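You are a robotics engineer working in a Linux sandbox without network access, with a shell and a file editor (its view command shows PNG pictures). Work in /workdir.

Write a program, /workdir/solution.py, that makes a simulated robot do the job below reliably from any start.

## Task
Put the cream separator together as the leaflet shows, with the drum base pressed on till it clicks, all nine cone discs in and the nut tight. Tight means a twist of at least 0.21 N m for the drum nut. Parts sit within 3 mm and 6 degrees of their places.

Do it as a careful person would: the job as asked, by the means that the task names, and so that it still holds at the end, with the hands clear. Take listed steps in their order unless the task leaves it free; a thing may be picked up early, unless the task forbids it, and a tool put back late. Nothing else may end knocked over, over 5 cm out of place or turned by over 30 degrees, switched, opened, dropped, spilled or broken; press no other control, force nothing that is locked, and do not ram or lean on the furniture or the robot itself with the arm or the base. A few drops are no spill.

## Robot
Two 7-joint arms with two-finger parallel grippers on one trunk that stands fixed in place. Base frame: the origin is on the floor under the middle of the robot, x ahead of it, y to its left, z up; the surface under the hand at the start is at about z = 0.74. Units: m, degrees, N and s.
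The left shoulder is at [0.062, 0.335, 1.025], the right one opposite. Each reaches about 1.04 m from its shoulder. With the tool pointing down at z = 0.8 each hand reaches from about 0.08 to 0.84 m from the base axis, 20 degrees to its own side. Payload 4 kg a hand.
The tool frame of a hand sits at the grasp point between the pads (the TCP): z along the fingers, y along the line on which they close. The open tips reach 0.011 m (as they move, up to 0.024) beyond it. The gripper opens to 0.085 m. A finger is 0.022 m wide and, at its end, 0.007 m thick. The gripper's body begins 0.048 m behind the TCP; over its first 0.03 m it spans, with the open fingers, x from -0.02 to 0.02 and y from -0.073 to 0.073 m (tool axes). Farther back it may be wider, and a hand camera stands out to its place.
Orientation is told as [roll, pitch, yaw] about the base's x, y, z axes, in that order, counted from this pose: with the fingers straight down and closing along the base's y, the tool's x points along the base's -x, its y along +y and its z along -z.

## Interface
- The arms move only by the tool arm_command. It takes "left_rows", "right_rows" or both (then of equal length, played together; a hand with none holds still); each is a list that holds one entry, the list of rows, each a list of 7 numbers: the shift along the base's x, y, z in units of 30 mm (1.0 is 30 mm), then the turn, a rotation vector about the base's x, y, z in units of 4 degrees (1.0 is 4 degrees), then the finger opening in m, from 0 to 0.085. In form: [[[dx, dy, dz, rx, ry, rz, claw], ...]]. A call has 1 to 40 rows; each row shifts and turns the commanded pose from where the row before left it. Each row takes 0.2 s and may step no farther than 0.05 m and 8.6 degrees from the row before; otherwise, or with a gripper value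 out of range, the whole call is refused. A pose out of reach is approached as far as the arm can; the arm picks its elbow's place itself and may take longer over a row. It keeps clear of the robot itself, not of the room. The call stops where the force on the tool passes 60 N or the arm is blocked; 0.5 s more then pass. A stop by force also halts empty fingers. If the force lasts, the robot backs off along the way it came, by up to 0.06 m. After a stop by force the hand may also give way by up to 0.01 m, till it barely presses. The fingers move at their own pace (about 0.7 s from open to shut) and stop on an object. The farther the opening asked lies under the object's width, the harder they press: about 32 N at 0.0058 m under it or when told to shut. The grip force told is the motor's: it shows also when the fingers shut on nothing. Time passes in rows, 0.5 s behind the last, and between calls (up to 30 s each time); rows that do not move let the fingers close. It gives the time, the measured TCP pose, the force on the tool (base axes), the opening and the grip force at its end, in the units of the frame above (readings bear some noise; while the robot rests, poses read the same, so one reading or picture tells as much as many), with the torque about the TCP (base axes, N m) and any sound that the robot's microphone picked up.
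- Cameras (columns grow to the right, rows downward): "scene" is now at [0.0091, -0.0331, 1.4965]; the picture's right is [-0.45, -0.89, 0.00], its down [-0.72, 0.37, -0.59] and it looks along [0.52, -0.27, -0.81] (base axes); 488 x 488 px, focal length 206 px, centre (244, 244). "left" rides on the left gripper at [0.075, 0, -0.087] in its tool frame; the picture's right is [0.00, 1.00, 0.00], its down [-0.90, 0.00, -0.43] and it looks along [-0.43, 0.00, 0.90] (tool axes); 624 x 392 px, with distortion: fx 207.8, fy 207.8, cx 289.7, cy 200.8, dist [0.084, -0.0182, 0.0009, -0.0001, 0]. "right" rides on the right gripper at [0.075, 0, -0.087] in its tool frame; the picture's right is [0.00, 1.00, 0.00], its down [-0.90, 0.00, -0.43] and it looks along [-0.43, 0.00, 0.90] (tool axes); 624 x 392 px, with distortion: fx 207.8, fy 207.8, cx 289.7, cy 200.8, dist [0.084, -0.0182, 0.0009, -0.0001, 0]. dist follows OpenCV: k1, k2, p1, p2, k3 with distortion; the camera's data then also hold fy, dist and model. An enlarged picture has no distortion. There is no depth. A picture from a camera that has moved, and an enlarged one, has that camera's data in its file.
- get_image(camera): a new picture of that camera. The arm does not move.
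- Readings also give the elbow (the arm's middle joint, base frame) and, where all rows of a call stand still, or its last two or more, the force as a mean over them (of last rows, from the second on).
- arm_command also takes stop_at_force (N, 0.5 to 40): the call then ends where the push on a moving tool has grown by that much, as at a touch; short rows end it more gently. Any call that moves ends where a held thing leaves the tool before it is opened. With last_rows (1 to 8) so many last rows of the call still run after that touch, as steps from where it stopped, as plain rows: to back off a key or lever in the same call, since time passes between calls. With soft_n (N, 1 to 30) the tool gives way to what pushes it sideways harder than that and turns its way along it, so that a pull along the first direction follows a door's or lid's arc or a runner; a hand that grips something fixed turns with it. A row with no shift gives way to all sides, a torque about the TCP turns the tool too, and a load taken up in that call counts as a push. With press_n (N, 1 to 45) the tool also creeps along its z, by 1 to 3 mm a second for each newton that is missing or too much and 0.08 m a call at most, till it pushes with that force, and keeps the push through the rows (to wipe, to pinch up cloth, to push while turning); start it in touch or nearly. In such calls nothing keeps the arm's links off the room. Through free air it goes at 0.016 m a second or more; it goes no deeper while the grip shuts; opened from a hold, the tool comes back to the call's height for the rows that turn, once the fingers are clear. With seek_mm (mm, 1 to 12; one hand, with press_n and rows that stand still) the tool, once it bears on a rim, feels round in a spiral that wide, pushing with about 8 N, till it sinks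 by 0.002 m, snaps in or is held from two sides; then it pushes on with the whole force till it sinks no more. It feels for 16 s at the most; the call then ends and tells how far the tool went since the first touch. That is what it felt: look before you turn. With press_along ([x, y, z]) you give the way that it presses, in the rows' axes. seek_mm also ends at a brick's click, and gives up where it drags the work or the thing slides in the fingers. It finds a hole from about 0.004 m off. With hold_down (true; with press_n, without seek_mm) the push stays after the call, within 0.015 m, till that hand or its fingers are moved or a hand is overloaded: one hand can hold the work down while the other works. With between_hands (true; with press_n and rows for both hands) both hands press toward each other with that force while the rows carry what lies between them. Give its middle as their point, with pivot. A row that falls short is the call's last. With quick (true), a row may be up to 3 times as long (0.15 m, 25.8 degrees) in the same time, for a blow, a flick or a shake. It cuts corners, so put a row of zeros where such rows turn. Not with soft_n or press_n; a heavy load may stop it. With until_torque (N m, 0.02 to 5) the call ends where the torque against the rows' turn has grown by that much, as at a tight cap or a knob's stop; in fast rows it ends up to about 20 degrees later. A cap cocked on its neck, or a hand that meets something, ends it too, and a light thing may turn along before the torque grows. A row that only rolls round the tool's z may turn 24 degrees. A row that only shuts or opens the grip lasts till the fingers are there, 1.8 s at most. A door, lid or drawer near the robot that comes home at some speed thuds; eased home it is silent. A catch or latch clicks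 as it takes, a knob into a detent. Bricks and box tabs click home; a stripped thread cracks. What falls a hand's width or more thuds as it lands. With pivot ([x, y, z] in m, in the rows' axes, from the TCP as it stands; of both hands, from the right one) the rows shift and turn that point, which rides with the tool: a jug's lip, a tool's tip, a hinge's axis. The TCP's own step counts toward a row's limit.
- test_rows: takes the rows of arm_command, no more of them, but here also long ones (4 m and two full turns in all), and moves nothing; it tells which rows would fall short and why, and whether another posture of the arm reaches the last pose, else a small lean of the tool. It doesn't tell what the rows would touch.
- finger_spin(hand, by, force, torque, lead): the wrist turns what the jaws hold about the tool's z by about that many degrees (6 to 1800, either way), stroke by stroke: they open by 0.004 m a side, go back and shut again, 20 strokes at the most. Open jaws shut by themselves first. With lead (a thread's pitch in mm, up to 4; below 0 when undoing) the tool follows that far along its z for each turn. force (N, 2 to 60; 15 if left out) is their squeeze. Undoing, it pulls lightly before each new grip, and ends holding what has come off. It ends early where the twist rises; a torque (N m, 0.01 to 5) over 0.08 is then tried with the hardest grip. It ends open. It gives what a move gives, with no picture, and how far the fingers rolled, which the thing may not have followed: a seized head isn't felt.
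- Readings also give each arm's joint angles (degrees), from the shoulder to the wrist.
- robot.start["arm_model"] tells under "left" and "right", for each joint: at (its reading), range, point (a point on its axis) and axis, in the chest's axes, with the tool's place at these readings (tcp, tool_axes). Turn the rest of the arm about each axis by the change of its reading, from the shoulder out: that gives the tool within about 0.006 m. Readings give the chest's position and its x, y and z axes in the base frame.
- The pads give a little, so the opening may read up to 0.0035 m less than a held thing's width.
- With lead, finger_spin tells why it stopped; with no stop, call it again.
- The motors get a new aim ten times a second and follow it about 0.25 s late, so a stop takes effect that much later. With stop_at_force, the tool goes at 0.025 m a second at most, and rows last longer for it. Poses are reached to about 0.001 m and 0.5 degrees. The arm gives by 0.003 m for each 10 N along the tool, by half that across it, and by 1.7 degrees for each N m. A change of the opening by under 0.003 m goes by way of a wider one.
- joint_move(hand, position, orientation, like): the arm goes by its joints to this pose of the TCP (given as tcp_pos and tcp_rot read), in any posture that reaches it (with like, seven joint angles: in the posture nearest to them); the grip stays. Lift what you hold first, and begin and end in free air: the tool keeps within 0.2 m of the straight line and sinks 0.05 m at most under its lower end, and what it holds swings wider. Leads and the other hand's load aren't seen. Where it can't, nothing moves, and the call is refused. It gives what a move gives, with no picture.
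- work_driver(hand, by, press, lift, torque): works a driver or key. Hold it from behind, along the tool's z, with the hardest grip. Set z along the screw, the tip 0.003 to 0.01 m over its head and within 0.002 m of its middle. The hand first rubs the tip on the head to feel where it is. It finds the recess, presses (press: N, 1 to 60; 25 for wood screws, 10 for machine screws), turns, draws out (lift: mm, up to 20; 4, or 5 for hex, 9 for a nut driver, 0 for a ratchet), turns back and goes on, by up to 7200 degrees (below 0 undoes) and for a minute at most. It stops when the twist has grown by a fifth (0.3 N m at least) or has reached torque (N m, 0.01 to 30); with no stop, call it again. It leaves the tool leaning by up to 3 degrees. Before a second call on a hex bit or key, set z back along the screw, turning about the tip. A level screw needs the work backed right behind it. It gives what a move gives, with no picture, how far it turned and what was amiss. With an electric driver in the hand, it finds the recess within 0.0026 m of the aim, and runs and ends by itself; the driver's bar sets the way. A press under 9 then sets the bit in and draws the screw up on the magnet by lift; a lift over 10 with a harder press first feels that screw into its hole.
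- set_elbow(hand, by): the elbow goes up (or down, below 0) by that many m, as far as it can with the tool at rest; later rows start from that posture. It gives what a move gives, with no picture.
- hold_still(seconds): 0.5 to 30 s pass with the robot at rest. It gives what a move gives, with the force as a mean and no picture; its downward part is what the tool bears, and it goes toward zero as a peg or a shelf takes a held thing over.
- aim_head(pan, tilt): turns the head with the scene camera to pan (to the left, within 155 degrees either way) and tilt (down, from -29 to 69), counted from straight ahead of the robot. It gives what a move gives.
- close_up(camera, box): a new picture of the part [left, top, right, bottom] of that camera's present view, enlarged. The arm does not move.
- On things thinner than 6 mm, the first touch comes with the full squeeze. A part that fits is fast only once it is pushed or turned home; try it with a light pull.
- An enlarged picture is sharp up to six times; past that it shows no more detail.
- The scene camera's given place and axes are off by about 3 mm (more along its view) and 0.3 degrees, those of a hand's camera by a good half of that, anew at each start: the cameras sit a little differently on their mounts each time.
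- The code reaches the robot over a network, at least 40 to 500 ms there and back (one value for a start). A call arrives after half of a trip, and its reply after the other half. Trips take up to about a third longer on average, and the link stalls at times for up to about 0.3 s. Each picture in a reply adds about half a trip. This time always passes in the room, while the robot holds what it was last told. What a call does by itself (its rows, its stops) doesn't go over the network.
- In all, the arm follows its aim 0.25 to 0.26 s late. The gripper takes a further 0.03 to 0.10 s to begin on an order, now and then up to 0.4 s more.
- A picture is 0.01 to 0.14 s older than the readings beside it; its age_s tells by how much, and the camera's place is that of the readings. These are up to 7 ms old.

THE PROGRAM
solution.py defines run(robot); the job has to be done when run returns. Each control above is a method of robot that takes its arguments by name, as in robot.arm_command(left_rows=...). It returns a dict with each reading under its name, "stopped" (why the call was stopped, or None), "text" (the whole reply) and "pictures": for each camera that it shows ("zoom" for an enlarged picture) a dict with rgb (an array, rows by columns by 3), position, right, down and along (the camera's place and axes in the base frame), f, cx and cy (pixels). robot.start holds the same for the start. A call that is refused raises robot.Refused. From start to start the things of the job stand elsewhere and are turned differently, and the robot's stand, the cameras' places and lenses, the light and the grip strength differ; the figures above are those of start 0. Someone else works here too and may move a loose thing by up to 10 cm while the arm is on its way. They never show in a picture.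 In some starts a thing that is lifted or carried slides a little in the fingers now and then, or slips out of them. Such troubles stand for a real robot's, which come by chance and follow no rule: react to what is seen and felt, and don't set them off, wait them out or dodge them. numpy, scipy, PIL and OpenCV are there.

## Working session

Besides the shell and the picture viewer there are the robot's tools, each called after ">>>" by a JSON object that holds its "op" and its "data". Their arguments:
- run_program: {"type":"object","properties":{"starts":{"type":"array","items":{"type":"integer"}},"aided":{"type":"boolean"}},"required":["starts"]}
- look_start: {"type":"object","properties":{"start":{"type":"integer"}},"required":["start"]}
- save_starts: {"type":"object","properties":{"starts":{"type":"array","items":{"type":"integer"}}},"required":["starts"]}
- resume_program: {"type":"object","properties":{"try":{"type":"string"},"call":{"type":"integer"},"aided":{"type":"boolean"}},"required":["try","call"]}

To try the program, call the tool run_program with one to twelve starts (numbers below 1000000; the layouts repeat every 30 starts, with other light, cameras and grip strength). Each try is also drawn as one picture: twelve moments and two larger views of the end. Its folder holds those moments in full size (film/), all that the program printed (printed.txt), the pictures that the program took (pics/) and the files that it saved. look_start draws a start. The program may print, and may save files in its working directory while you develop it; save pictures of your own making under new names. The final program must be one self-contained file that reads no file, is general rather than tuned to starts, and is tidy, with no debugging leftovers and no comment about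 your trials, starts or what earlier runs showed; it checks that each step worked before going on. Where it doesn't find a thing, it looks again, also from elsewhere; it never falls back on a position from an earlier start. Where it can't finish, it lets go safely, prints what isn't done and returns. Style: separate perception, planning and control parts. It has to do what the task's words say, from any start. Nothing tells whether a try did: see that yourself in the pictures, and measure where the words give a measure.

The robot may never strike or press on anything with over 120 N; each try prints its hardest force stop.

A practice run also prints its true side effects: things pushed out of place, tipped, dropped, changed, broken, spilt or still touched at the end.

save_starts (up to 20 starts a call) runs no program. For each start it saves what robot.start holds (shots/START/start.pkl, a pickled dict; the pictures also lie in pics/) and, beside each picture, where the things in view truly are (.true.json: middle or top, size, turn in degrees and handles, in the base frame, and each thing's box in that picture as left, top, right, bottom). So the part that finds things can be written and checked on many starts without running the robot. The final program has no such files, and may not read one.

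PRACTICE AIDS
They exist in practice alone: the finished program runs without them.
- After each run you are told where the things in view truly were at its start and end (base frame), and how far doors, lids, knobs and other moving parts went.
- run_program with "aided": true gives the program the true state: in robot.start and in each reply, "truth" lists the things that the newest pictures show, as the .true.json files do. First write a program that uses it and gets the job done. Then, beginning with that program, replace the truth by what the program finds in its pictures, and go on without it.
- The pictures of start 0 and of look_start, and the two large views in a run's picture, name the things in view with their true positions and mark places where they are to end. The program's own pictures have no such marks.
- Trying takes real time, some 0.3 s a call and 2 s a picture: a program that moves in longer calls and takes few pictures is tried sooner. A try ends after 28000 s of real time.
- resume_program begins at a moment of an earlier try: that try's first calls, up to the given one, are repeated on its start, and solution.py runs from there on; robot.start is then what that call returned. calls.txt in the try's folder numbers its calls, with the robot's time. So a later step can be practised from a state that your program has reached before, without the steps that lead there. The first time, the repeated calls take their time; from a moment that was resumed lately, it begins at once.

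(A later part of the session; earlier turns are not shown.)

```bash
cd /workdir/dev; cat src/10_geometry.py src/20_kit.py src/40_planning.py
```

```text
"""Puts the cream separator together as its leaflet shows.

Every part is found with the hand cameras by fitting its edges, looked at again just before it is
taken, measured once more in the fingers, set on the stack under force watch and checked in its seat.

Lengths are in mm and angles in degrees. A hand's frame has its origin at the TCP, y along the line
on which the fingers close and z up along the hand; its camera sits on the -x side.

Sections: geometry, the kit, perception, planning, control, the job.
"""
from contextlib import suppress
from dataclasses import dataclass
from functools import cached_property, lru_cache
from itertools import islice, product

import cv2
import numpy as np
from scipy import ndimage
from scipy.spatial.transform import Rotation

# ======================================================================================================
# Geometry
# ======================================================================================================

UP = np.array([0.0, 0.0, 1.0])


def unit(vectors):
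    return vectors / (np.linalg.norm(vectors, axis=-1, keepdims=True) + 1e-12)


def wrapped(angle):
    return (angle + 180.0) % 360.0 - 180.0


def angle_between(one, other):
    return np.degrees(np.arccos(np.clip((unit(one) * unit(other)).sum(-1), -1, 1)))


def bearing(vector):
    return np.degrees(np.arctan2(vector[1], vector[0]))


def turned(roll=0.0, pitch=0.0, yaw=0.0):
    return Rotation.from_euler('xyz', [roll, pitch, yaw], degrees=True).as_matrix()


class Pose:
    """A place `p` and a turn `R`, or a batch of them. `pose @ other` chains poses or carries points."""

    def __init__(self, p=(0, 0, 0), R=None):
        self.p = np.array(p, float)
        self.R = np.eye(3) if R is None else np.array(R, float)

    def __matmul__(self, other):
        if isinstance(other, Pose):
            return Pose(self.p + (self.R @ other.p[..., None])[..., 0], self.R @ other.R)
        return np.asarray(other) @ self.R.T + self.p

    def __getitem__(self, index):
        return Pose(self.p[index], self.R[index])

    @property
    def inverse(self):
        return Pose(-self.p @ self.R, self.R.T)

    @property
    def axis(self):
        return self.R[..., 2]

    @property
    def tilt(self):
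        return angle_between(self.axis, UP)

    @property
    def heading(self):
        return bearing(self.R[:, 0])

    def shifted(self, shift):
        return Pose(self.p + shift, self.R)

    def stepped(self, step, pivot=None):
        """The pose after a shift step[:3] and a turn step[3:] about the pivot, both in base axes."""
        pivot = self.p if pivot is None else pivot
        turn = Rotation.from_rotvec(step[3:], degrees=True).as_matrix()
        return Pose(pivot + step[:3] + turn @ (self.p - pivot), turn @ self.R)

    def step_to(self, other):
        return np.r_[other.p - self.p, Rotation.from_matrix(other.R @ self.R.T).as_rotvec(degrees=True)]

    def aligned(self, axis, pivot=None):
        """The pose after the smallest turn that brings its z along the axis."""
        return self.stepped(np.r_[0, 0, 0, unit(np.cross(self.axis, axis)) * angle_between(self.axis, axis)], pivot)

    def raised(self, height):
        """The pose moved along its own z."""
        return self.shifted(height * self.axis)

    def spun(self, angles):
        """The pose turned about its own z; a batch for several angles."""
        return self @ yawed(angles)

    def upright(self):
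        return Pose(self.p, turned(yaw=self.heading))


def yawed(angles, place=(0, 0, 0)):
    turns = Rotation.from_rotvec(np.multiply.outer(angles, UP), degrees=True).as_matrix()
    return Pose(np.broadcast_to(place, turns.shape[:-1]), turns)


def round_points(radius, height, count):
    angle = np.arange(count) * 2 * np.pi / count
    return np.stack([radius * np.cos(angle), radius * np.sin(angle), np.full(count, float(height))], 1)


def line_points(start, end, gap):
    start, end = np.array(start, float), np.array(end, float)
    return np.linspace(start, end, int(np.ceil(np.linalg.norm(end - start) / gap)) + 1)


@dataclass(eq=False)
class Shape:
    """A solid made of an outline (r, z) turned about z and of blocks (low corner, high corner).

    What a camera sees of it: circles (r, z), the flanks of turned walls ((r, z), (r, z)) and
    straight edges (start, end); its colour shows on the circles (r, z) of its faces.
    """
    name: str
    colour: str = 'plain'
    outline: tuple = ()
    blocks: tuple = ()
    circles: tuple = ()
    walls: tuple = ()
    edges: tuple = ()
    faces: tuple = ()

    GRID = 0.25
    BORDER = 30.0

    @cached_property
    def _section(self):
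        """Signed distance to the outline, as a table over z and r."""
        corners = np.array(self.outline, float)
        low = np.array([-corners[:, 0].max() - self.BORDER, corners[:, 1].min() - self.BORDER])
        columns, rows = np.ceil((corners.max(0) + self.BORDER - low) / self.GRID).astype(int)
        solid = np.zeros((rows, columns), np.uint8)
        for side in (1, -1):
            cv2.fillPoly(solid, [np.round((corners * (side, 1) - low) / self.GRID).astype(np.int32)], 1)
        table = ndimage.distance_transform_edt(1 - solid) - ndimage.distance_transform_edt(solid) * solid + solid
        return table.astype(np.float32) * self.GRID, low

    def distance(self, points):
        """Signed distance of points, given in the shape's frame, from its surface."""
        nearest = np.full(points.shape[:-1], np.inf)
        if self.outline:
            table, low = self._section
            column = (np.hypot(points[..., 0], points[..., 1]) - low[0]) / self.GRID + 0.5
            row = (points[..., 2] - low[1]) / self.GRID + 0.5
            i, j = np.clip(row, 0, table.shape[0] - 1), np.minimum(column, table.shape[1] - 1)
            nearest = table[i.astype(int), j.astype(int)] + np.hypot(row - i, column - j) * self.GRID
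        for low, high in self.blocks:
            beyond = np.maximum(low - points, points - high)
            nearest = np.minimum(nearest, np.linalg.norm(np.maximum(beyond, 0), axis=-1)
                                 + np.minimum(beyond.max(-1), 0))
        return nearest

    @lru_cache(maxsize=None)
    def skin(self, gap=8.0):
        """Points all over the surface."""
        points = []
        for start, end in zip(self.outline, self.outline[1:] + self.outline[:1]):
            points += [round_points(r, z, int(2 * np.pi * r / gap) + 1) for r, z in line_points(start, end, gap)[1:]]
        for low, high in self.blocks:
            grid = np.array(list(product(*[line_points(a, b, gap) for a, b in zip(low, high)])))
            points.append(grid[(np.isclose(grid, low) | np.isclose(grid, high)).any(1)])
        return np.concatenate(points)

    @cached_property
    def ball(self):
        """Middle and radius of a ball that holds the shape."""
        corners = np.concatenate([round_points(r, z, 16) for r, z in self.outline]
                                 + [list(product(*zip(low, high))) for low, high in self.blocks])
        middle = (corners.min(0) + corners.max(0)) / 2
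        return middle, np.linalg.norm(corners - middle, axis=1).max()

    @cached_property
    def face_points(self):
        return np.concatenate([round_points(radius, height, 16) for radius, height in self.faces])

    def contour(self, eye):
        """Points, and the directions there, of the lines that may show from the eye."""
        gap = np.clip(self.ball[1] / 18, 1.2, 8.0)
        points, directions = [], []
        for radius, height in self.circles:
            ring = round_points(radius, height, int(np.clip(2 * np.pi * radius / gap, 20, 96)))
            points.append(ring)
            directions.append(np.cross(UP, ring) / radius)
        lines = list(self.edges)
        for (r0, z0), (r1, z1) in self.walls:
            cosine = (r0 + (r1 - r0) / (z1 - z0) * (eye[2] - z0)) / np.hypot(eye[0], eye[1])
            for side in (1, -1) if abs(cosine) < 0.97 else ():
                around = turned(yaw=bearing(eye) + side * np.degrees(np.arccos(cosine)))
                lines.append((around @ (r0, 0, z0), around @ (r1, 0, z1)))
        for start, end in lines:
            along = line_points(start, end, gap * 0.6)
            points.append((along[1:] + along[:-1]) / 2)
            directions.append(unit(np.diff(along, axis=0)))
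        return np.concatenate(points), np.concatenate(directions)


@dataclass(eq=False)
class Thing:
    shape: Shape
    pose: Pose

    @property
    def middle(self):
        return self.pose @ self.shape.ball[0]

    @property
    def radius(self):
        return self.shape.ball[1]

    def skin(self, gap=8.0):
        return self.pose @ self.shape.skin(gap)

    def distance(self, points):
        return self.shape.distance(self.pose.inverse @ points)


def clearance(points, things, enough=30.0):
    """The least distance between the points and the things, up to `enough`."""
    least = enough
    for thing in things:
        near = points[np.linalg.norm(points - thing.middle, axis=-1) < thing.radius + least]
        if len(near):
            least = min(least, thing.distance(near).min())
    return least


# ======================================================================================================
# The kit. A part's frame has its origin in the middle of its underside and x toward its label or snout.
# ======================================================================================================

TABLE_HEIGHT = 740.0
MAT_THICKNESS = 8.0


def block_edges(low, high):
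    corners = set(product(*zip(low, high)))
    return tuple((a, b) for a, b in product(corners, corners) if a < b and np.count_nonzero(np.subtract(a, b)) == 1)


def spout(name, colour):
    return Shape(
        name, colour,
        outline=((41.4, 0), (50.3, 0), (51.3, 5.6), (55.45, 5.6), (55.45, 32), (51.9, 31), (51.9, 9), (44.5, 9),
                 (44.5, 18), (41.4, 18)),
        blocks=(((54, -9, 6), (79, 9, 16.5)), ((79, -9, 3), (103.5, 9, 13.5))),
        circles=((55.45, 31.95), (51.9, 30.9), (44.5, 18), (41.35, 18)),
        edges=(((59, -8.1, 20.3), (102.6, -8.1, 13.3)), ((59, 8.1, 20.3), (102.6, 8.1, 13.3))),
        faces=((53.7, 31.5), (48.2, 20), (42.9, 18)))


LABEL = ((59, -23.1, 12.2), (68.6, 23.1, 42))
HOUSING = Shape(
    'separator base',
    outline=((0, 0), (67.75, 0), (67.75, 8.4), (62.4, 45.5), (55.4, 56), (55.4, 109), (51.9, 108), (51.9, 56),
             (10.6, 56), (10.6, 61), (5.3, 61), (5.3, 70), (2.45, 77.5), (0, 77.5)),
    blocks=(LABEL,),
    circles=((55.4, 109), (51.9, 107.9), (10.6, 60.7), (51.9, 56), (55.35, 56), (67.75, 8.4), (2.45, 77.5)),
    edges=block_edges(*LABEL),
    faces=((53.6, 108.5), (25, 56)))
DRUM = Shape(
    'drum base',
    outline=((5.6, 0), (38.8, 0), (38.8, 12.9), (36.4, 12.9), (36.4, 4.9), (29.1, 4.9), (14.7, 18), (13.75, 21.6),
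             (8, 21.6), (8, 92.3), (6, 95.9), (3.9, 95.9), (3.9, 19), (5.6, 17)),
    circles=((38.8, 12.9), (36.4, 12.9), (29.1, 4.9), (13.75, 21.6), (6, 95.9), (3.9, 95.9)),
    walls=(((8, 25), (8, 80)),),
    faces=((20, 13), (32, 9)))
RING = Shape(
    'sealing ring', 'dark',
    outline=((29.85, 0), (34.9, 0), (34.9, 3.5), (29.85, 3.5)),
    circles=((34.9, 3.5), (29.85, 3.5), (29.85, 0.1), (34.9, 0.1)),
    faces=((32.4, 3.5),))
DISC = Shape(
    'cone disc',
    outline=((27.5, 0), (28.95, 0), (28.95, 1.9), (14, 13), (8.4, 13), (8.4, 11.5), (13.5, 11.5)),
    circles=((28.95, 1.85), (14, 12.9), (8.4, 12.95)),
    faces=((11.2, 13), (21, 7.8)))
TOP_DISC = Shape(
    'top disc', 'red',
    outline=((27.5, 0), (28.95, 0), (28.95, 1.8), (14, 13), (14, 27.5), (8.4, 27.5), (8.4, 11.5), (13.5, 11.5)),
    circles=((28.95, 1.75), (14, 27.45), (8.4, 27.45)), walls=(((14, 14), (14, 27)),),
    faces=((11.2, 27.5), (21, 7.8)))
HOOD = Shape(
    'drum hood',
    outline=((32, 0), (34.45, 0), (34.45, 46), (19, 61.2), (19, 73.1), (8.6, 73.1), (8.6, 69), (16.3, 69),
             (16.3, 60), (32, 44.5)),
    circles=((34.45, 46), (19, 73.1), (8.6, 73.1), (19, 61.2), (34.45, 0)), walls=(((34.45, 2), (34.45, 45)),),
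    faces=((13.8, 73.1), (25.5, 55)))
NUT = Shape(
    'drum nut', 'brass',
    outline=((8.5, 0), (16, 0), (16, 12.1), (8.5, 12.1)),
    circles=((15, 12.1), (8.5, 12.1)),
    faces=((12, 12.1),))
MILK_SPOUT = spout('milk spout', 'blue')
CREAM_SPOUT = spout('cream spout', 'yellow')
CHAMBER = Shape(
    'float chamber',
    outline=((0, 6), (48, 6), (48, 0), (50.5, 0), (51.5, 6), (55.4, 6), (55.4, 10), (34.4, 10), (34.4, 36),
             (31, 35), (31, 10), (0, 10)),
    circles=((55.4, 9.9), (34.4, 35.95), (30.95, 34.85), (55.4, 6), (34.4, 10), (31.1, 9.8), (3.85, 10)),
    faces=((45, 10), (18, 10)))
FLOAT = Shape(
    'float', 'orange',
    outline=((0, 0), (28.9, 0), (28.9, 10), (7, 12.3), (7, 22), (5.5, 23.7), (0, 23.7)),
    circles=((28.9, 10), (7, 12.3), (28.85, 2.9), (5.5, 23.7)),
    faces=((18, 11), (3, 23.7)))
BOWL = Shape(
    'bowl',
    outline=((5.1, 10), (35.2, 10), (35.2, 0), (39.3, 0), (39.3, 10), (66.4, 25.5), (75, 44), (75, 71), (72.85, 71),
             (72.85, 44), (64.65, 26.9), (40, 13), (10.4, 13), (10.4, 22.5), (7.3, 25), (5.1, 22.5)),
    circles=((75, 71.05), (72.85, 71.05), (40, 12.9), (64.65, 26.9), (7.2, 25.1)),
    faces=((25, 13), (51, 20)))
HANDLE = ((-4, -16, 66), (4, 16, 82))
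PLUG = Shape(
    'plug', 'green',
    outline=((0, 0), (3.4, 0), (5, 3.5), (5, 15), (8, 15), (8, 19), (5, 22), (5, 66), (0, 66)),
    blocks=(HANDLE,), circles=((3.4, 0), (8, 15), (8, 19)),
    walls=(((3.4, 0), (5, 3.5)), ((5, 3.5), (5, 14.3)), ((8, 15), (8, 19)), ((5, 22), (5, 65))),
    edges=block_edges(*HANDLE),
    faces=((1, 8), (1, 30), (1, 50), (3, 73)))
SOCKET = Shape(
    'socket', 'teal',
    outline=((5.5, 0), (10.5, 0), (10.5, 16), (5.5, 16)), circles=((10.5, 16), (5.5, 16)),
    faces=((8, 16),))
LEAFLET = Shape('leaflet', blocks=(((0, -215, 0), (10, 215, 305)),), edges=block_edges((0, -210, 0), (0, 210, 300)))
LEAFLET_LEAN = 30.0
TABLE = Shape('table', blocks=(((100, -1200, -30), (1300, 800, 0)),))
PEG = Shape('peg', outline=((0, -18), (13, -18), (13, 11), (7, 11), (7, 18), (0, 18)))
RAILS = Shape('rails', blocks=(((-38, 17, -10), (38, 23, 0)), ((-38, -23, -10), (38, -17, 0)),
                               ((17, -38, -10), (23, 38, 0)), ((-23, -38, -10), (-17, 38, 0))))

# The parts in the leaflet's order.
ORDER = (DRUM, RING, *[DISC] * 9, TOP_DISC, HOOD, NUT, MILK_SPOUT, CREAM_SPOUT, CHAMBER, FLOAT, BOWL, PLUG)
RAISED = {DISC: 25.1, TOP_DISC: 25.1, RING: 17.0}  # parts that wait on pegs or rails, so high over the table


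def tip_reach(opening):
    """How far the finger tips stand beyond the TCP."""
    return np.sqrt(57.3 ** 2 - (opening / 2 - 5.5) ** 2) - 32.7


@lru_cache(maxsize=None)
def fingers(opening):
    half, tip = opening / 2, -tip_reach(opening)
    blocks = []
    for wide, thick, low, high in ((11, 7, 0, 42), (7.5, 12.5, 6, 42), (14, 32, 42, 60)):
        blocks.append(((-wide, half, tip + low), (wide, half + thick, tip + high)))
        blocks.append(((-wide, -half - thick, tip + low), (wide, -half, tip + high)))
    return Shape('fingers', blocks=tuple(blocks))


PALM = Shape(
    'palm', outline=((0, 90), (39, 90), (39, 140), (47, 140), (47, 340), (0, 340)),
    blocks=(((-20, -73, 48), (20, 73, 98)), ((-100, -25, 81), (-66, 25, 125)), ((-75, -45, 120), (-40, 45, 160)),
            ((30, -15, 80), (55, 15, 130))))


# ======================================================================================================
# Planning
# ======================================================================================================

UPPER_ARM, FOREARM, WRIST = 420.0, 314.0, 309.0
WIDE_OPEN = 85.0
ALL_ROUND = np.arange(0, 360, 15)


class Reach:
    """What an arm can do with its elbow up."""

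    def __init__(self, shoulder):
        self.shoulder = shoulder

    def strain(self, hand):
        """How near the arm is to its limits with the hand at this pose; infinite beyond them."""
        to_wrist = hand.p + WRIST * hand.axis - self.shoulder
        span, along = np.linalg.norm(to_wrist, axis=-1, keepdims=True), unit(to_wrist)
        sideways = unit(np.cross(UP, along))
        ahead = (UPPER_ARM ** 2 - FOREARM ** 2 + span ** 2) / (2 * span)
        elbow = along * ahead + np.cross(along, sideways) * np.sqrt(np.maximum(UPPER_ARM ** 2 - ahead ** 2, 0))
        hinge = np.cross(to_wrist - elbow, -hand.axis)
        shares = np.abs([(span[..., 0] - 497) / 227, (angle_between(to_wrist - elbow, -hand.axis) - 64) / 50,
                         angle_between(hinge, sideways) / 120, angle_between(hinge, -hand.R[..., 1]) / 165])
        return np.where(shares.max(0) < 1, (shares ** 8).sum(0), np.inf)

    def winding(self, hand, wrist_roll=0.0):
        """The hand's yaw, counted on so that the last joint never has to pass its stop between two poses."""
        middle = bearing(hand.p + WRIST * hand.axis - self.shoulder) + 180 + wrist_roll
        return middle + wrapped(bearing(hand.R[:, 1]) - 90 - middle)


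class Bench:
    """What stands where."""

    def __init__(self):
        self.table = Thing(TABLE, Pose(TABLE_HEIGHT * UP))
        self.mats, self.fixtures, self.loose, self.stack = [], [], [], []

    @property
    def ground(self):
        return [self.table, *self.mats]

    def standing(self, *but):
        return [thing for thing in self.fixtures + self.loose + self.stack if thing not in but]

    def obstacles(self, *but):
        return self.ground + self.standing(*but)

    def level(self, places):
        """The height of the table or mat at these places."""
        probes = np.insert(np.asarray(places, float)[..., :2], 2, TABLE_HEIGHT + MAT_THICKNESS / 2, axis=-1)
        return TABLE_HEIGHT + MAT_THICKNESS * np.any([mat.distance(probes) < 0 for mat in self.mats], axis=0)

    def stacked(self, shape):
        return [thing for thing in self.stack if thing.shape is shape]

    @property
    def to_mount(self):
        return ORDER[len(self.stack[1:]):]

    def add_loose(self, part):
        """Notes a part, never sunk into the ground, and the peg or rails that it waits on."""
        points = part.skin()
        height = (points[:, 2] - self.level(points)).min()
        part.pose = part.pose.shifted(max(-height, 0) * UP)
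        self.loose.append(part)
        if part.shape in RAISED and height > 4 and self.mats and clearance(part.pose.p[None], self.fixtures) > 20:
            mat = min(self.mats, key=lambda mat: np.linalg.norm(mat.pose.p - part.pose.p))
            self.fixtures.append(Thing(RAILS if part.shape is RING else PEG, Pose(part.pose.p, mat.pose.R)))

    def move_stack(self, member, pose):
        """Moves the stack over the table so that this member of it comes to the pose."""
        motion = yawed(pose.heading, pose.p * (1, 1, 0)) @ yawed(member.pose.heading, member.pose.p * (1, 1, 0)).inverse
        for thing in self.stack:
            thing.pose = motion @ thing.pose


def top_of(things):
    return max(thing.skin()[:, 2].max() for thing in things)


def hand_points(opening, load=None):
    """Points all over the hand, and over what it holds, in the hand's frame."""
    return np.concatenate([fingers(round(opening)).skin(4.0), PALM.skin(14.0)] + ([load.skin()] if load else []))


@dataclass
class Hold:
    """Where the fingers take a part: across `width`, with their tips at height `tips`, never under `floor`."""
    width: float
    tips: float
    floor: float
    play: float
    most_lean: float = 40.0
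    off_axis: float = 0.0


HOLDS = {
    DRUM: Hold(16, 64, 50, 24, most_lean=30), RING: Hold(70, -2.5, -8, 12, most_lean=30),
    DISC: Hold(58, -3, -14, 14), TOP_DISC: Hold(28, 15.5, 13.5, 16), HOOD: Hold(38, 62.5, 60.5, 16),
    NUT: Hold(32.2, 2.5, 2, 12), CHAMBER: Hold(68.8, 15, 12.5, 14), FLOAT: Hold(14, 13.8, 13.3, 16, most_lean=30),
    BOWL: Hold(20.8, 15, 14.6, 16, most_lean=20),
    MILK_SPOUT: Hold(4.0, 21, 20, 13, most_lean=20, off_axis=53.7),
    CREAM_SPOUT: Hold(4.0, 21, 20, 13, most_lean=20, off_axis=53.7)}


@dataclass
class Grip:
    hand: Pose  # in the part's frame
    width: float
    opening: float
    cost: float = 0.0


def round_grips(shape):
    hold = HOLDS[shape]
    for lean in np.arange(0, hold.most_lean + 1, 10):
        contact = max(hold.tips + 4, hold.floor + 4 * np.cos(np.radians(lean)) + 11 * np.sin(np.radians(lean)))
        for side, yaw in product({hold.off_axis, -hold.off_axis}, ALL_ROUND):
            hand = Pose().spun(yaw) @ Pose((0, side, contact), turned(pitch=lean)).raised(tip_reach(hold.width) - 4)
            yield Grip(hand, hold.width, hold.width + hold.play, lean / 10)


def plug_grips(pose):
    """A standing plug is pinched from above. A lying one is taken aslant, with a corner of the pads."""
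    if pose.tilt < 30:
        for lean, yaw in product((0, 15, 30), (90, 270)):
            hand = Pose().spun(yaw) @ Pose((0, 0, 69), turned(pitch=lean)).raised(tip_reach(8))
            yield Grip(hand, 8.0, 26.0, lean / 10)
        return
    top_up = Pose().spun(0 if pose.R[2, 0] > 0 else 180)
    for slant, flip in product((35, 45, 60, 75, 90), (0, 180)):
        tips = (11 * np.cos(np.radians(slant)) - 2.6, 0, 61 + slant / 9)
        hand = top_up @ Pose(tips, turned(pitch=slant)).raised(tip_reach(32)).spun(flip)
        yield Grip(hand, 32, 44.0, abs(slant - 45) / 15 + flip / 180)


def grips(part):
    return plug_grips(part.pose) if part.shape is PLUG else round_grips(part.shape)


@dataclass
class Goal:
    """Where a part is to be set down from above."""
    base: Thing  # what it comes to rest on, or is guided by
    choices: Pose  # the poses that it may have, in the frame of the base
    entry: float  # the height over them at which it may first touch
    staging: float  # a height over them at which it is clear of everything

    @property
    def poses(self):
        return self.base.pose @ self.choices


# For each part: the part that guides it, its height on that when seated, and when it may first touch.
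SEATS = {
    DRUM: (HOUSING, 61.2, 78), RING: (DRUM, 5.2, 50), DISC: (DRUM, 13.1, 85), TOP_DISC: (DRUM, 12.2, 85),
    HOOD: (DRUM, 8.5, 65), NUT: (DRUM, 81.4, 96), MILK_SPOUT: (HOUSING, 103.1, 140),
    CREAM_SPOUT: (MILK_SPOUT, 26.0, 33), CHAMBER: (CREAM_SPOUT, 26.0, 33), FLOAT: (CHAMBER, 10.2, 37),
    BOWL: (CHAMBER, 27.0, 37), PLUG: (BOWL, 10.0, 26)}
DISC_PITCH = 4.0
HEADINGS = {MILK_SPOUT: [-50], CREAM_SPOUT: [50], PLUG: [0, 180]}  # from the label's, as the leaflet shows them


def seat_for(shape, bench):
    guide_shape, height, entry = SEATS[shape]
    guide = bench.stacked(guide_shape)[0]
    if shape in (DISC, TOP_DISC):
        height += DISC_PITCH * len(bench.stacked(DISC))
    headings = np.add(HEADINGS.get(shape, ALL_ROUND), bench.stack[0].pose.heading - guide.pose.heading)
    return Goal(guide, yawed(headings, height * UP), entry - height, top_of(bench.stack) + 22 - guide.pose.p[2] - height)


def resting_place(pose, bench):
    """The goal of putting a part down in this very pose."""
    return Goal(bench.table, yawed([0], -bench.table.pose.p) @ pose, 12.0, 45.0)


def plan_setting(reach, goal, load, opening, bench, hand_now):
    """The best of the goal's poses for this load, as (cost, index), or None."""
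    hands = goal.poses @ load.pose.inverse
    costs = (reach.strain(hands) + reach.strain(hands.shifted(goal.staging * UP))
             + angle_between(hands.R[..., 1], hand_now.R[:, 1]) / 180)
    others = [thing for thing in bench.standing(*bench.stack) if thing.shape not in (PEG, RAILS)]
    points = hand_points(opening)
    for index in np.argsort(costs):
        if np.isinf(costs[index]):
            break
        if clearance(hands[index] @ points, others, 8) > 6 and clearance(hands[index] @ points, bench.ground, 3) > 0:
            return costs[index], index
    return None


def free_way_in(part, grip, bench):
    """The room that the open hand has on its way down to this grip."""
    points = part.pose @ grip.hand @ hand_points(grip.opening)
    points = np.concatenate([points + height * UP for height in (0, 12, 30)])
    if clearance(points, [part, *bench.ground], 3) < 0.4:
        return 0.0
    return clearance(points, bench.standing(part), 12)


def plan_grip(reach, part, goal, bench, hand_now, most_cost=np.inf):
    """The best grip with which this arm can take the part and bring it to the goal: (cost, grip) or None."""
    options = []
    for grip in grips(part):
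        hand = part.pose @ grip.hand
        options.append((grip.cost + reach.strain(hand) + reach.strain(hand.shifted(HOVER * UP))
                        + angle_between(hand.R[:, 1], hand_now.R[:, 1]) / 180, grip))
    best = None
    for cost, grip in sorted(options, key=lambda option: option[0]):
        if cost >= most_cost:
            break
        setting = plan_setting(reach, goal, Thing(part.shape, grip.hand.inverse), grip.width + 8, bench,
                               part.pose @ grip.hand)
        if setting and cost + setting[0] < most_cost:
            room = free_way_in(part, grip, bench)
            if room > 1.5 and cost + setting[0] + 6 / room - 0.5 < most_cost:
                most_cost = cost + setting[0] + 6 / room - 0.5
                best = most_cost, grip
    return best


def lowest_release(hand, opening, stack):
    """How far over this pose the hand has to stay to be clear of the stack, or None."""
    tips, skin = hand @ fingers(round(opening)).skin(4.0), np.concatenate([thing.skin() for thing in stack])
    for height in np.arange(0, 50, 1.0):
        if (clearance(tips + height * UP, stack, 3) > 0.5
                and Thing(PALM, hand.shifted(height * UP)).distance(skin).min() > 3):
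            return height
    return None


def free_places(part, bench):
    """Poses in which the part could lie flat and well clear of the rest, those near the stack first."""
    lying = Pose((-41, 0, 7), turned(pitch=92.5)) if part.shape is PLUG else Pose()
    if part.shape is PLUG and part.pose.R[2, 0] > 0:
        lying = lying.spun(180)
    headings = ALL_ROUND[::2] if part.shape in HEADINGS else [0]
    width = np.hypot(*(lying @ part.shape.skin())[:, :2].T).max() + 6
    outline = cv2.convexHull(np.concatenate([mat.skin(100.0) for mat in bench.mats])[:, :2].astype(np.float32))
    places = Sheet(outline[:, 0], 30.0).places.reshape(-1, 2)
    for place in places[np.argsort(np.linalg.norm(places - bench.stack[0].pose.p[:2], axis=1))]:
        spot = np.r_[place, bench.level(place)]
        cover = spot + np.concatenate([round_points(radius, 10, 24) for radius in (width, width / 2, 0)])
        if (cv2.pointPolygonTest(outline, tuple(place), True) > width and (bench.level(cover) == spot[2]).all()
                and clearance(cover, bench.standing(part)) > 22):
            yield from (yawed(heading, spot) @ lying for heading in headings)


HOVER = 70.0
# Lines of sight in the hand's frame that pass the fingers; the last one passes any load too.
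AHEAD, TO_LEFT, TO_RIGHT, BESIDE = unit(np.array([(24, 0, -100), (20, 70, -100), (20, -70, -100), (-8, 75, -100)]))


def plan_view(reach, eye, point, sight, points, bench, hand_now, earlier=()):
    """A pose of the hand, unlike the earlier ones, at which the sight from its camera ends at the point, or None."""
    options = []
    for lean, yaw in product((-15, 0, 15, 30, 45), ALL_ROUND):
        turn = turned(pitch=lean, yaw=yaw)
        hand = Pose(point - turn @ (eye + sight), turn)
        cost = reach.strain(hand) + abs(lean) / 45 + np.linalg.norm(hand_now.step_to(hand)[3:]) / 180
        for other in earlier:
            cost += 3 * np.exp(-(np.linalg.norm(other.step_to(hand)[3:]) / 70) ** 2)
            cost += 3 * np.exp(-(angle_between(other @ eye - point, hand @ eye - point) / 22) ** 2)
        options.append((cost, hand))
    for cost, hand in sorted(options, key=lambda option: option[0]):
        if np.isfinite(cost) and clearance(hand @ points, bench.obstacles()) > 20:
            return hand
    return None


def sweep(start, end, turn, shares):
    """Poses at these shares of the straight way from start to end, on which the hand yaws by `turn`."""
    step = start.step_to(end.stepped(np.r_[0, 0, 0, -turn * UP]))
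    return [start.stepped(step * share).stepped(np.r_[0, 0, 0, turn * share * UP]) for share in shares]


def plan_route(start, end, turn, points, obstacles):
    """The lowest clear way from start to end, up, across and down: the two poses between, or None."""
    count = int(max(np.linalg.norm(end.p - start.p) / 15, abs(turn) / 8, angle_between(start.axis, end.axis) / 4)) + 2
    for level in min(start.p[2], end.p[2]) + np.arange(0, 420, 15):
        first, last = (pose.shifted(max(level - pose.p[2], 0) * UP) for pose in (start, end))
        way = sweep(first, last, turn, np.linspace(0, 1, count))
        if all(clearance(pose @ points, obstacles, 13) > 12 for pose in way):
            return first, last
    return None
```

```bash
cd /workdir/dev; cat src/30_perception.py src/32_search.py src/50_control.py
```

```text
# ======================================================================================================
# Perception
# ======================================================================================================

# Lowest and highest hue, and least saturation. Glare turns brass pale and greenish, or white.
COLOURS = {'red': (-20, 14, 0.25), 'orange': (8, 50, 0.25), 'brass': (25, 95, 0.1), 'yellow': (32, 70, 0.2),
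           'green': (100, 165, 0.22), 'teal': (172, 203, 0.22), 'blue': (203, 245, 0.2)}


class Camera:
    """What is learnt about a camera: the colour that it gives to grey and the error of its mount."""

    def __init__(self, wide_picture):
        pixels = cv2.blur(np.asarray(wide_picture['rgb'], np.float32), (3, 3))[::3, ::3].reshape(-1, 3)
        pixels = pixels[(pixels.min(1) > 50) & (pixels.max(1) < 245)]
        tints = np.log(pixels / pixels[:, 1:2])
        grey = np.median(tints, 0)
        for width in (0.1, 0.06, 0.04, 0.03, 0.03):
            off = np.linalg.norm(tints - grey, axis=1)
            grey = tints[off <= max(width, off.min())].mean(0)
        self.grey = np.exp(grey - grey.mean()).astype(np.float32)
        self.mount_error = np.zeros(6)


def told_pose(picture):
    axes = np.stack([picture['right'], picture['down'], picture['along']], 1)
    return Pose(1000 * np.asarray(picture['position']), Rotation.from_matrix(axes).as_matrix())


class View:
    """An enlarged picture, the pose of its camera (x right, y down, z ahead) and what hides things in it."""

    def __init__(self, picture, camera):
        self.told = told_pose(picture)
        self.correct(camera.mount_error)
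        self.focal, self.centre = picture['f'], np.array([picture['cx'], picture['cy']])
        rgb = np.asarray(picture['rgb'], np.float32) / camera.grey
        self.rgb = cv2.GaussianBlur(np.minimum(rgb, 255 / camera.grey.max()), (0, 0), 0.7)
        self.size = np.array(self.rgb.shape[1::-1])
        self.grain = 0.4 + np.median(np.linalg.norm(np.diff(self.rgb, axis=1), axis=-1))
        self.hiders = []

    def correct(self, mount_error):
        self.camera = self.told @ Pose().stepped(mount_error)

    def project(self, points):
        local = self.camera.inverse @ points
        return self.centre + self.focal * local[..., :2] / np.maximum(local[..., 2:], 1.0)

    def onto_level(self, pixels, height):
        """Where the rays through the pixels meet the level at this height."""
        rays = np.insert((pixels - self.centre) / self.focal, 2, 1.0, axis=-1) @ self.camera.R.T
        return self.camera.p + rays * (height - self.camera.p[2]) / np.minimum(rays[..., 2:], -0.2)

    def shows(self, pixels, border=3):
        return ((pixels > border) & (pixels < self.size - border)).all(-1)

    def sample(self, pixels):
        return cv2.remap(self.rgb, (pixels - 0.5).astype(np.float32), None, cv2.INTER_LINEAR,
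                         borderMode=cv2.BORDER_REPLICATE)

    def sees(self, points, things):
        """Which of the points lie in the picture with none of the things in front of them."""
        seen = self.shows(self.project(points))
        rays = unit(self.camera.p - points)
        for thing in [*things, *self.hiders]:
            ahead = ((thing.middle - points) * rays).sum(1)
            miss = np.linalg.norm(points + rays * ahead[:, None] - thing.middle, axis=1)
            crossing = np.flatnonzero(seen & (miss < thing.radius) & (ahead > -thing.radius))
            strides = np.arange(0, 2 * thing.radius, max(1.2, thing.radius / 70))
            depths = np.maximum(ahead[crossing, None] - thing.radius, 1.2) + strides
            inside = thing.distance(points[crossing, None] + rays[crossing, None] * depths[..., None]) < -0.3
            seen[crossing] = ~inside.any(1)
        return seen


def has_colour(rgb, colour):
    hue, saturation, value = np.moveaxis(cv2.cvtColor(rgb / np.float32(255), cv2.COLOR_RGB2HSV), -1, 0)
    if colour == 'plain':
        return saturation < 0.25
    if colour == 'dark':
        return (saturation < 0.28) & (value < 0.42)
    low, high, least = COLOURS[colour]
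    glare = (colour == 'brass') & (value > 0.8) & (saturation <= least)
    return ((hue - low) % 360 < high - low) & (saturation > least) & (value > 0.08) | glare


def colour_share(view, points, colour):
    """For each row of points, the share of those in the picture that have the colour."""
    pixels = view.project(points)
    shown = view.shows(pixels)
    return (has_colour(view.sample(pixels), colour) & shown).sum(-1) / np.maximum(shown.sum(-1), 3)


def own_colour(view, thing):
    points = thing.pose @ thing.shape.face_points
    points = points[view.sees(points, [])]
    return colour_share(view, points[None], thing.shape.colour)[0] if len(points) else 0.0


@dataclass
class Slack:
    """How far off a guessed pose may be."""
    across: float
    height: float
    tilt: float
    heading: float = 4.0

    @property
    def spread(self):
        return np.array([self.across, self.across, self.height, self.tilt, self.tilt, self.heading])


@dataclass
class Fit:
    pose: Pose
    match: float = 0.0  # share of the visible contour that lies on edges of the picture
    seen: float = 0.0  # share of the contour that is visible
    pivot: np.ndarray = None
    weight: np.ndarray = None  # information matrix of a step about the pivot

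    @property
    def good(self):
        return self.match > 0.5 and self.seen > 0.15


def edges_across(view, pixels, tangents, reach, count=10):
    """Offsets and strengths (0 to 1) of the picture's edges that run along the tangents, within reach."""
    normals = tangents[:, ::-1] * (1, -1)
    offsets = np.arange(-reach - 2, reach + 2.1, 0.5)
    scan = pixels[:, None] + normals[:, None] * offsets[:, None]
    before, middle, after = (view.sample(scan + tangents[:, None] * shift) for shift in (-1.5, 0, 1.5))
    slope = np.linalg.norm(np.gradient(before + middle + after, 0.5, axis=1), axis=-1) / 3
    skew = np.linalg.norm(after - before, axis=-1) / 3
    left, here, right = slope[:, :-2], slope[:, 1:-1], slope[:, 2:]
    clear = np.maximum(slope - 1.5 * skew - 0.5 * view.grain, 0)
    dominant = slope / (ndimage.maximum_filter1d(slope, 13, axis=1) + 1e-6)
    strength = (clear / (clear + view.grain) * dominant)[:, 1:-1] * ((here >= left) & (here > right))
    place = offsets[1:-1] + 0.25 * (left - right) / np.minimum(left - 2 * here + right, -1e-6)
    best = np.argsort(-strength, axis=1)[:, :count]
    return np.take_along_axis(place, best, 1), np.take_along_axis(strength, best, 1)


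def match_edges(jacobian, offsets, strengths, spread, prior, starts, blurs):
    """Anneals each start toward the step that lays the contour on edges; returns the likeliest step."""
    evidence = 40.0 / len(jacobian)
    products = (jacobian[:, :, None] * jacobian[:, None]).reshape(len(jacobian), -1)
    steps = starts
    for blur in blurs:
        shifts = steps @ jacobian.T
        pull = strengths * np.exp(-0.5 * np.minimum(((offsets - shifts[..., None]) / blur) ** 2, 60))
        total = pull.sum(-1) + 0.15
        weight = (evidence / blur ** 2 * (1 - 0.15 / total) @ products).reshape(-1, 6, 6)
        goal = evidence / blur ** 2 * ((pull * offsets).sum(-1) / total) @ jacobian + prior / spread ** 2
        steps = np.linalg.solve(weight + np.diag(spread ** -2.0), goal[..., None])[..., 0]
    best = np.argmax(evidence * np.log(total).sum(1) - 0.5 * (((steps - prior) / spread) ** 2).sum(1))
    return steps[best], weight[best], np.mean(total[best] > 0.3)


def fit(views, guess, slack, others=(), pivot=None, tries=60):
    """The pose near the guessed thing's at which its contour lies best on the edges of the pictures."""
    random = np.random.default_rng(0)
    pose, spread = guess.pose, slack.spread
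    pivot = guess.middle if pivot is None else pivot
    moved = np.zeros(6)
    for share, count in ((1.0, tries), (0.25, tries // 4 + 1), (0.0, 1)):
        scans, seen = [], 0.0
        for view in views:
            points, directions = guess.shape.contour(pose.inverse @ view.camera.p)
            points, directions = pose @ points, directions @ pose.R.T
            visible = view.sees(points, [Thing(guess.shape, pose), *others])
            seen = max(seen, visible.mean())
            if visible.sum() < 12:
                continue
            points, pixels = points[visible], view.project(points[visible])
            tangents = unit(view.project(points + 0.01 * directions[visible]) - pixels)
            motions = [*np.broadcast_to(np.eye(3)[:, None], (3, *points.shape)),
                       *np.radians(np.cross(np.eye(3)[:, None], points - pivot - moved[:3]))]
            jacobian = np.stack([((view.project(points + 0.01 * motion) - pixels) / 0.01
                                  * tangents[:, ::-1] * (1, -1)).sum(1) for motion in motions], 1)
            sway = share * np.sqrt(((jacobian * spread) ** 2).sum(1).mean())
            scans.append((jacobian, *edges_across(view, pixels, tangents, min(2.5 * sway + 3, 90)), sway))
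        if not scans:
            return Fit(guess.pose)
        jacobian, offsets, strengths = (np.concatenate([scan[i] for scan in scans]) for i in range(3))
        starts = random.normal(size=(count, 6)) * spread * share
        starts[0] = 0
        blurs = np.geomspace(max(0.35 * scans[0][3], 1.0), 0.7, 14 if share else 6)
        step, weight, match = match_edges(jacobian, offsets, strengths, spread, -moved, starts, blurs)
        pose = pose.stepped(step, pivot + moved[:3])
        moved += step
    return Fit(pose, match, seen, pivot + moved[:3], weight)


class Sheet:
    """A level rectangle of cells, onto which pictures are laid as if seen from straight above."""

    def __init__(self, corners, cell):
        (left, near), (right, far) = np.min(corners, 0)[:2], np.max(corners, 0)[:2]
        self.cell = cell
        self.places = np.stack(np.meshgrid(np.arange(left, right, cell), np.arange(near, far, cell)), -1)

    @classmethod
    def under(cls, view, height):
        """The sheet that the view covers."""
        corners = view.onto_level(np.array(list(product(*zip((0, 0), view.size)))), height)
        return cls(corners, max(1.0, np.sqrt(np.ptp(corners[:, :2], axis=0).prod() / view.size.prod())))

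    def picture(self, view, height):
        """What the view shows of the level at this height, and where it shows it."""
        pixels = view.project(np.insert(self.places, 2, height, axis=-1))
        return view.sample(pixels), view.shows(pixels)

    def roundness(self, view, radius, height):
        """For each place, how much of a level circle round it runs along edges of the picture."""
        rgb, shown = self.picture(view, height)
        across, along = (cv2.Sobel(rgb, -1, *order, scale=1 / 8) for order in ((1, 0), (0, 1)))
        xx, yy, xy = (np.einsum('ijk,ijk->ij', a, b) for a, b in ((across, across), (along, along), (across, along)))
        gain = shown / (xx + yy + (1.5 * view.grain) ** 2)
        span = int(radius / self.cell) + 3
        y, x = np.mgrid[-span:span + 1, -span:span + 1]
        band = np.exp(-0.5 * (np.hypot(x, y) - radius / self.cell) ** 2)
        return sum(cv2.filter2D(field * gain, -1, band * wave(2 * np.arctan2(y, x)) / band.sum(),
                                borderType=cv2.BORDER_CONSTANT)
                   for field, wave in ((xx - yy, np.cos), (2 * xy, np.sin)))


def with_heading(views, thing):
    """The thing turned about its axis so that its label or snout lies where that colour shows."""
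    if thing.shape is HOUSING:
        marks, colour = list(product((64, 67.5), (-19, -10, 0, 10, 19), (42.8,))), 'blue'
        marks += list(product((68.3,), (-19, -10, 0, 10, 19), (36,)))
    elif thing.shape in (MILK_SPOUT, CREAM_SPOUT):
        marks, colour = list(product((70, 80, 90, 98), (-6, 0, 6), (13,))), thing.shape.colour
    else:
        return thing
    poses = [thing.pose.spun(yaw) for yaw in range(0, 360, 3)]
    shares = sum(colour_share(view, np.array([pose @ marks for pose in poses]), colour) for view in views)
    return Thing(thing.shape, poses[np.argmax(ndimage.gaussian_filter1d(shares, 1.5, mode='wrap'))])


def round_guesses(view, shape, sheet, level, count):
    """Upright poses on this level at which the picture shows the shape's main circles and its colour."""
    score = np.mean([sheet.roundness(view, radius, level + height) for radius, height in shape.circles[:3]], 0)
    peaks = (score == ndimage.maximum_filter(score, 9)) & (score > 0.17)
    if not peaks.any():
        return []
    places = np.insert(sheet.places[peaks][np.argsort(-score[peaks])], 2, level, axis=1)
    coloured = colour_share(view, places[:, None] + shape.face_points, shape.colour) > 0.45
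    return [Pose(place) for place in places[coloured][:count]]


def plug_guesses(view, sheet, level):
    """Poses of the plug, lying either way round or standing, for each green patch of its size."""
    rgb, shown = sheet.picture(view, level + 4)
    patches, count = ndimage.label(ndimage.binary_opening(has_colour(rgb, 'green') & shown))
    areas = np.bincount(patches.ravel()) * sheet.cell ** 2
    guesses = []
    for index in np.flatnonzero((areas > 200) & (areas < 3000)):
        places = sheet.places[patches == index]
        direction = np.linalg.svd(places - places.mean(0), full_matrices=False)[2][0]
        extent = (places - places.mean(0)) @ direction
        middle = np.r_[places.mean(0) + direction * (extent.min() + extent.max()) / 2, level + 4]
        for way in (0, 180):
            lying = turned(pitch=92, yaw=bearing(direction) + way)
            guesses.append(Pose(middle - 40 * lying[:, 2], lying))
        standing = view.onto_level(view.project(middle), level + 65) - 65 * UP
        guesses += [Pose(standing, turned(yaw=yaw)) for yaw in (0, 45, 90, 135)]
    return guesses


def rating(view, shape, found):
    """How well a fit bears out that it is this shape, from 0 to 1."""
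    return found.match * min(1.0, found.seen / 0.6) * min(1.0, own_colour(view, Thing(shape, found.pose)) / 0.8)


def search(view, shape, level, count=3):
    """Everything in the view, at about this level, that looks like the shape: (rating, thing), best first."""
    sheet = Sheet.under(view, level)
    guesses = plug_guesses(view, sheet, level) if shape is PLUG else round_guesses(view, shape, sheet, level, count)
    sightings = []
    for guess in guesses:
        rough = fit([view], Thing(shape, guess), Slack(4, 6, 5, 10), tries=50)
        if rough.match > 0.4:
            fine = fit([view], with_heading([view], Thing(shape, rough.pose)), Slack(1.5, 4, 3), tries=12)
            sightings.append((rating(view, shape, fine), Thing(shape, fine.pose)))
    return sorted((entry for entry in sightings if entry[0] > 0.55), key=lambda entry: -entry[0])


def overlapping(one, other):
    """Whether two sightings claim the same piece of the table."""
    if PLUG in (one.shape, other.shape):
        return np.linalg.norm((one.middle - other.middle)[:2]) < 10
    widths = [max(r for r, _ in thing.shape.outline) for thing in (one, other)]
    return np.linalg.norm((one.pose.p - other.pose.p)[:2]) < 0.7 * sum(widths)


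def pick_out(sightings, wanted, known=()):
    """Sightings of the wanted shapes that overlap neither each other nor known things.

    Where two claim one place, the one that explains more edges wins.
    """
    def evidence(sighting):
        return (sighting[0] - 0.58) * sum(radius for radius, _ in sighting[1].shape.circles) ** 0.75

    wanted, chosen = list(wanted), []
    for _, thing in sorted(sightings, key=evidence, reverse=True):
        if thing.shape in wanted and not any(overlapping(thing, other) for other in [*chosen, *known]):
            chosen.append(thing)
            wanted.remove(thing.shape)
    return chosen


def find_mats(views):
    sheet = Sheet([(150, -1000), (1000, 550)], 2.0)
    teal = False
    for view in views:
        rgb, shown = sheet.picture(view, TABLE_HEIGHT + MAT_THICKNESS)
        teal = teal | (has_colour(rgb, 'teal') & shown)
    patches, count = ndimage.label(ndimage.binary_opening(teal, np.ones((13, 13))))
    mats = []
    for index in range(1, count + 1):
        places = sheet.places[patches == index]
        if len(places) * sheet.cell ** 2 > 20000:
            middle, (length, width), yaw = cv2.minAreaRect(places.astype(np.float32))
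            block = ((-length / 2 - 1, -width / 2 - 1, 0), (length / 2 + 1, width / 2 + 1, MAT_THICKNESS))
            mats.append(Thing(Shape('mat', blocks=(block,)), yawed(yaw, (*middle, TABLE_HEIGHT))))
    return mats


def find_leaflet(view):
    """The leaflet, as the leaning board that is brighter than what lies round it, or None."""
    def border(inset):
        corners = [(0, 210 - inset, inset), (0, 210 - inset, 300 - inset), (0, inset - 210, 300 - inset),
                   (0, inset - 210, inset)]
        return np.concatenate([np.linspace(corners[i - 1], corners[i], 9)[1:-1] for i in range(4)])

    places = np.insert(Sheet([(500, -600), (1050, 300)], 7.0).places.reshape(-1, 2), 2, TABLE_HEIGHT, axis=1)
    best, pose = 0.0, None
    for yaw in range(-30, 31, 3):
        leaning = Pose(R=turned(pitch=LEAFLET_LEAN, yaw=yaw))
        inside, outside = (view.sample(view.project(places[:, None] + leaning @ border(inset))).mean(-1)
                           for inset in (7, -7))
        contrast = np.tanh(np.log((inside + 1) / (outside + 1)) / 0.1).mean(1)
        if contrast.max() > best:
            best, pose = contrast.max(), leaning.shifted(places[contrast.argmax()])
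    return Thing(LEAFLET, pose) if best > 0.5 else None


def calibrate(views, thing, camera):
    """Corrects the camera's mount and the thing's place till all views agree about the thing.

    The thing stands upright at a known height. Returns whether they came to agree.
    """
    doubt = np.array([2, 2, 4, 0.2, 0.2, 0.2, 100, 100, 0.1, 0.05, 0.05, 100])
    error = camera.mount_error
    for slack in (Slack(4, 5, 1.5), Slack(1, 1, 0.7), Slack(0.5, 0.5, 0.4)):
        fits = [fit([view], thing, slack, tries=100) for view in views]
        if not all(found.good for found in fits):
            return False
        normal = np.diag(doubt ** -2.0)
        goal = normal @ np.r_[-error, np.zeros(6)]
        for view, found in zip(views, fits):
            axes, lever = view.camera.R, found.pivot - view.camera.p
            effect = np.hstack([np.zeros((6, 6)), np.eye(6)])
            effect[:3, :3], effect[3:, 3:6] = -axes, -axes
            effect[:3, 3:6] = -np.radians(np.cross(axes.T, lever).T)
            normal += effect.T @ found.weight @ effect
            goal += effect.T @ found.weight @ np.r_[found.pivot - thing.middle, thing.pose.step_to(found.pose)[3:]]
        change, step = np.linalg.solve(normal, goal).reshape(2, 6)
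        error = error + change
        thing.pose = thing.pose.shifted(step[:3] * (1, 1, 0)).spun(step[5])
        for view in views:
            view.correct(error)
    if max(np.linalg.norm(found.pivot - thing.middle) for found in fits) > 1.5:
        return False
    camera.mount_error = error
    return True
# ======================================================================================================
# Control
# ======================================================================================================


class Setback(Exception):
    """A step did not work; it may be tried again."""


class Link:
    """The robot and its newest readings."""

    def __init__(self, robot):
        self.robot, self.readings = robot, robot.start
        self.sounds = []

    def call(self, control, **arguments):
        try:
            reply = getattr(self.robot, control)(**arguments)
        except self.robot.Refused as refusal:
            raise Setback(f'{control} was refused: {refusal}') from refusal
        if 'left_tcp_pos' in reply:
            self.readings = reply
        self.sounds += [line for line in reply['text'].splitlines() if line.startswith('heard')]
        return reply

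    def wide_picture(self, camera):
        pictures = self.robot.start['pictures']
        return pictures[camera] if camera in pictures else self.call('get_image', camera=camera)['pictures'][camera]

    def close_up(self, camera, box):
        return self.call('close_up', camera=camera, box=[int(edge) for edge in box])['pictures']['zoom']


class Arm:
    """One arm with its gripper and camera. `load` is what it holds, placed in the hand's frame."""

    ROWS_A_CALL = 40

    def __init__(self, link, side):
        self.link, self.side = link, side
        self.sign = 1 if side == 'left' else -1
        start = link.robot.start
        shoulder = start['chest position'] + np.array(start['arm_model'][side]['point'][1]) @ start['chest axes']
        self.reach = Reach(1000 * shoulder)
        self.lens = link.wide_picture(side)
        self.camera = Camera(self.lens)
        self.mount = self.pose.inverse @ told_pose(self.lens)
        self.aim = self.pose  # the pose that the hand scatters about
        self.opening = WIDE_OPEN
        self.load, self.load_width = None, 0.0

    def reading(self, name):
        return np.array(self.link.readings[f'{self.side}_{name}'], float)

    @property
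    def pose(self):
        return Pose(1000 * self.reading('tcp_pos'), turned(*self.reading('tcp_rot')))

    @property
    def width(self):
        return 1000 * float(self.reading('gripper_width'))

    @property
    def load_pose(self):
        return self.pose @ self.load.pose

    @property
    def points(self):
        return hand_points(max(self.width, self.opening), self.load)

    def turn_to(self, goal):
        """By how much the hand has to yaw to come to the goal."""
        return self.reach.winding(goal) - self.reach.winding(self.pose, -self.sign * self.reading('joint angles')[6])

    def command(self, steps, **options):
        rows = [[*map(float, step / (30, 30, 30, 4, 4, 4)), float(self.opening) / 1000] for step in steps]
        reply = self.link.call('arm_command', **{f'{self.side}_rows': [rows]}, **options)
        self.check_load(reply)
        return reply['stopped']

    def play(self, poses, **options):
        """Takes the hand through the poses, one a row. Returns why it stopped early, if it did."""
        for first in range(0, len(poses), self.ROWS_A_CALL):
            way = [self.aim, *poses[first:first + self.ROWS_A_CALL]]
            try:
                stopped = self.command([before.step_to(after) for before, after in zip(way, way[1:])], **options)
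            finally:
                miss = way[-1].step_to(self.pose)
                self.aim = way[-1].stepped(0.35 * miss) if np.linalg.norm(miss) < 2.8 else self.pose
            if stopped:
                self.aim = self.pose
                return stopped
        return None

    def press(self, force, **options):
        self.command([np.zeros(6)] * 8, press_n=force, **options)
        self.aim = self.pose

    def check_load(self, reply):
        if self.load and ('left the tool' in (reply['stopped'] or '') or self.width < self.load_width - 3):
            name, self.load = self.load.shape.name, None
            raise Setback(f'the {name} left the fingers')

    @staticmethod
    def leg(start, end, turn=0.0, stride=42.0):
        """Row poses for a straight move that starts and ends softly, with a rest behind it."""
        swing = abs(turn) + np.linalg.norm(start.step_to(Pose(R=turned(yaw=-turn) @ end.R))[3:])
        count = int(1.5 * max(np.linalg.norm(end.p - start.p) / stride, swing / 8.2)) + 1
        shares = np.arange(1, count + 1) / count
        return [*sweep(start, end, turn, shares ** 2 * (3 - 2 * shares)), end]

    def go(self, poses):
        """A move through free air."""
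        stopped = self.play(poses)
        miss = self.pose.step_to(poses[-1])
        if stopped or np.linalg.norm(miss[:3]) > 10 or np.linalg.norm(miss[3:]) > 4:
            raise Setback(f'the {self.side} arm did not get there: {stopped or "out of reach"}')

    def glide(self, goal, stride=25.0):
        self.go(self.leg(self.aim, goal, stride=stride))

    def travel(self, goal, obstacles):
        """Goes to the goal, as low as is safe."""
        start, turn = self.aim, self.turn_to(goal)
        route = plan_route(start, goal, turn, self.points, obstacles)
        if route is None:
            raise Setback(f'the {self.side} arm has no clear way')
        first, last = route
        rise = self.leg(start, first, stride=20) if first.p[2] > start.p[2] else []
        fall = self.leg(last, goal, stride=25) if last.p[2] > goal.p[2] else []
        self.go(rise + self.leg(first, last, turn) + fall)

    def settle(self, goal, within=0.3):
        """Creeps to the goal in short moves, which are the most exact."""
        for _ in range(5):
            miss = self.pose.step_to(goal)
            if np.linalg.norm(miss[:2]) < within and abs(miss[2]) < 2 * within and np.linalg.norm(miss[3:]) < 0.6:
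                return
            if self.play(self.leg(self.aim, goal, stride=6.0)):
                return

    def feel(self, goal, force, stride=4.0):
        """Moves straight to the goal, unless the hand meets something. Returns whether it did."""
        step = self.pose.step_to(goal)
        count = int(max(np.linalg.norm(step[:3]) / stride, np.linalg.norm(step[3:]) / 2)) + 1
        return bool(self.play(sweep(self.aim, goal, 0, np.arange(1, count + 1) / count), stop_at_force=force))

    def set_fingers(self, opening):
        self.opening = float(np.clip(opening, 0, WIDE_OPEN))
        self.command([np.zeros(6)])

    def let_go(self, opening):
        self.load = None
        self.set_fingers(opening)

    def spin(self, angle, torque, pitch):
        """Screws what stands between the fingers. Returns whether the twist rose; the fingers end open."""
        self.load = None
        reply = self.link.call('finger_spin', hand=self.side, by=angle, torque=torque, lead=np.sign(angle) * pitch)
        self.aim, self.opening = self.pose, self.width
        return 'rose to the torque' in (reply['stopped'] or '')

    def view(self, box):
        view = View(self.link.close_up(self.side, box), self.camera)
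        view.hiders = [Thing(fingers(round(self.width)), self.pose)]
        return view

    def look(self, points):
        """An enlarged picture that holds these points."""
        local = (self.pose @ self.mount).inverse @ points
        lens = self.lens
        matrix = np.array([[lens['f'], 0, lens['cx']], [0, lens['fy'], lens['cy']], [0, 0, 1]])
        local[:, 2] = np.maximum(local[:, 2], 0.5 * np.linalg.norm(local[:, :2], axis=1))
        pixels = cv2.projectPoints(local, np.zeros(3), np.zeros(3), matrix, np.array(lens['dist'], float))[0][:, 0]
        size = np.array(lens['rgb'].shape[1::-1])
        middle, half = (pixels.min(0) + pixels.max(0)) / 2, np.ptp(pixels, axis=0) / 2 + 3
        half = size * np.clip((half / size).max(), 1 / 12, 0.45)
        middle = np.clip(middle, half, size - half)
        return self.view([*(middle - half), *(middle + half)])
```

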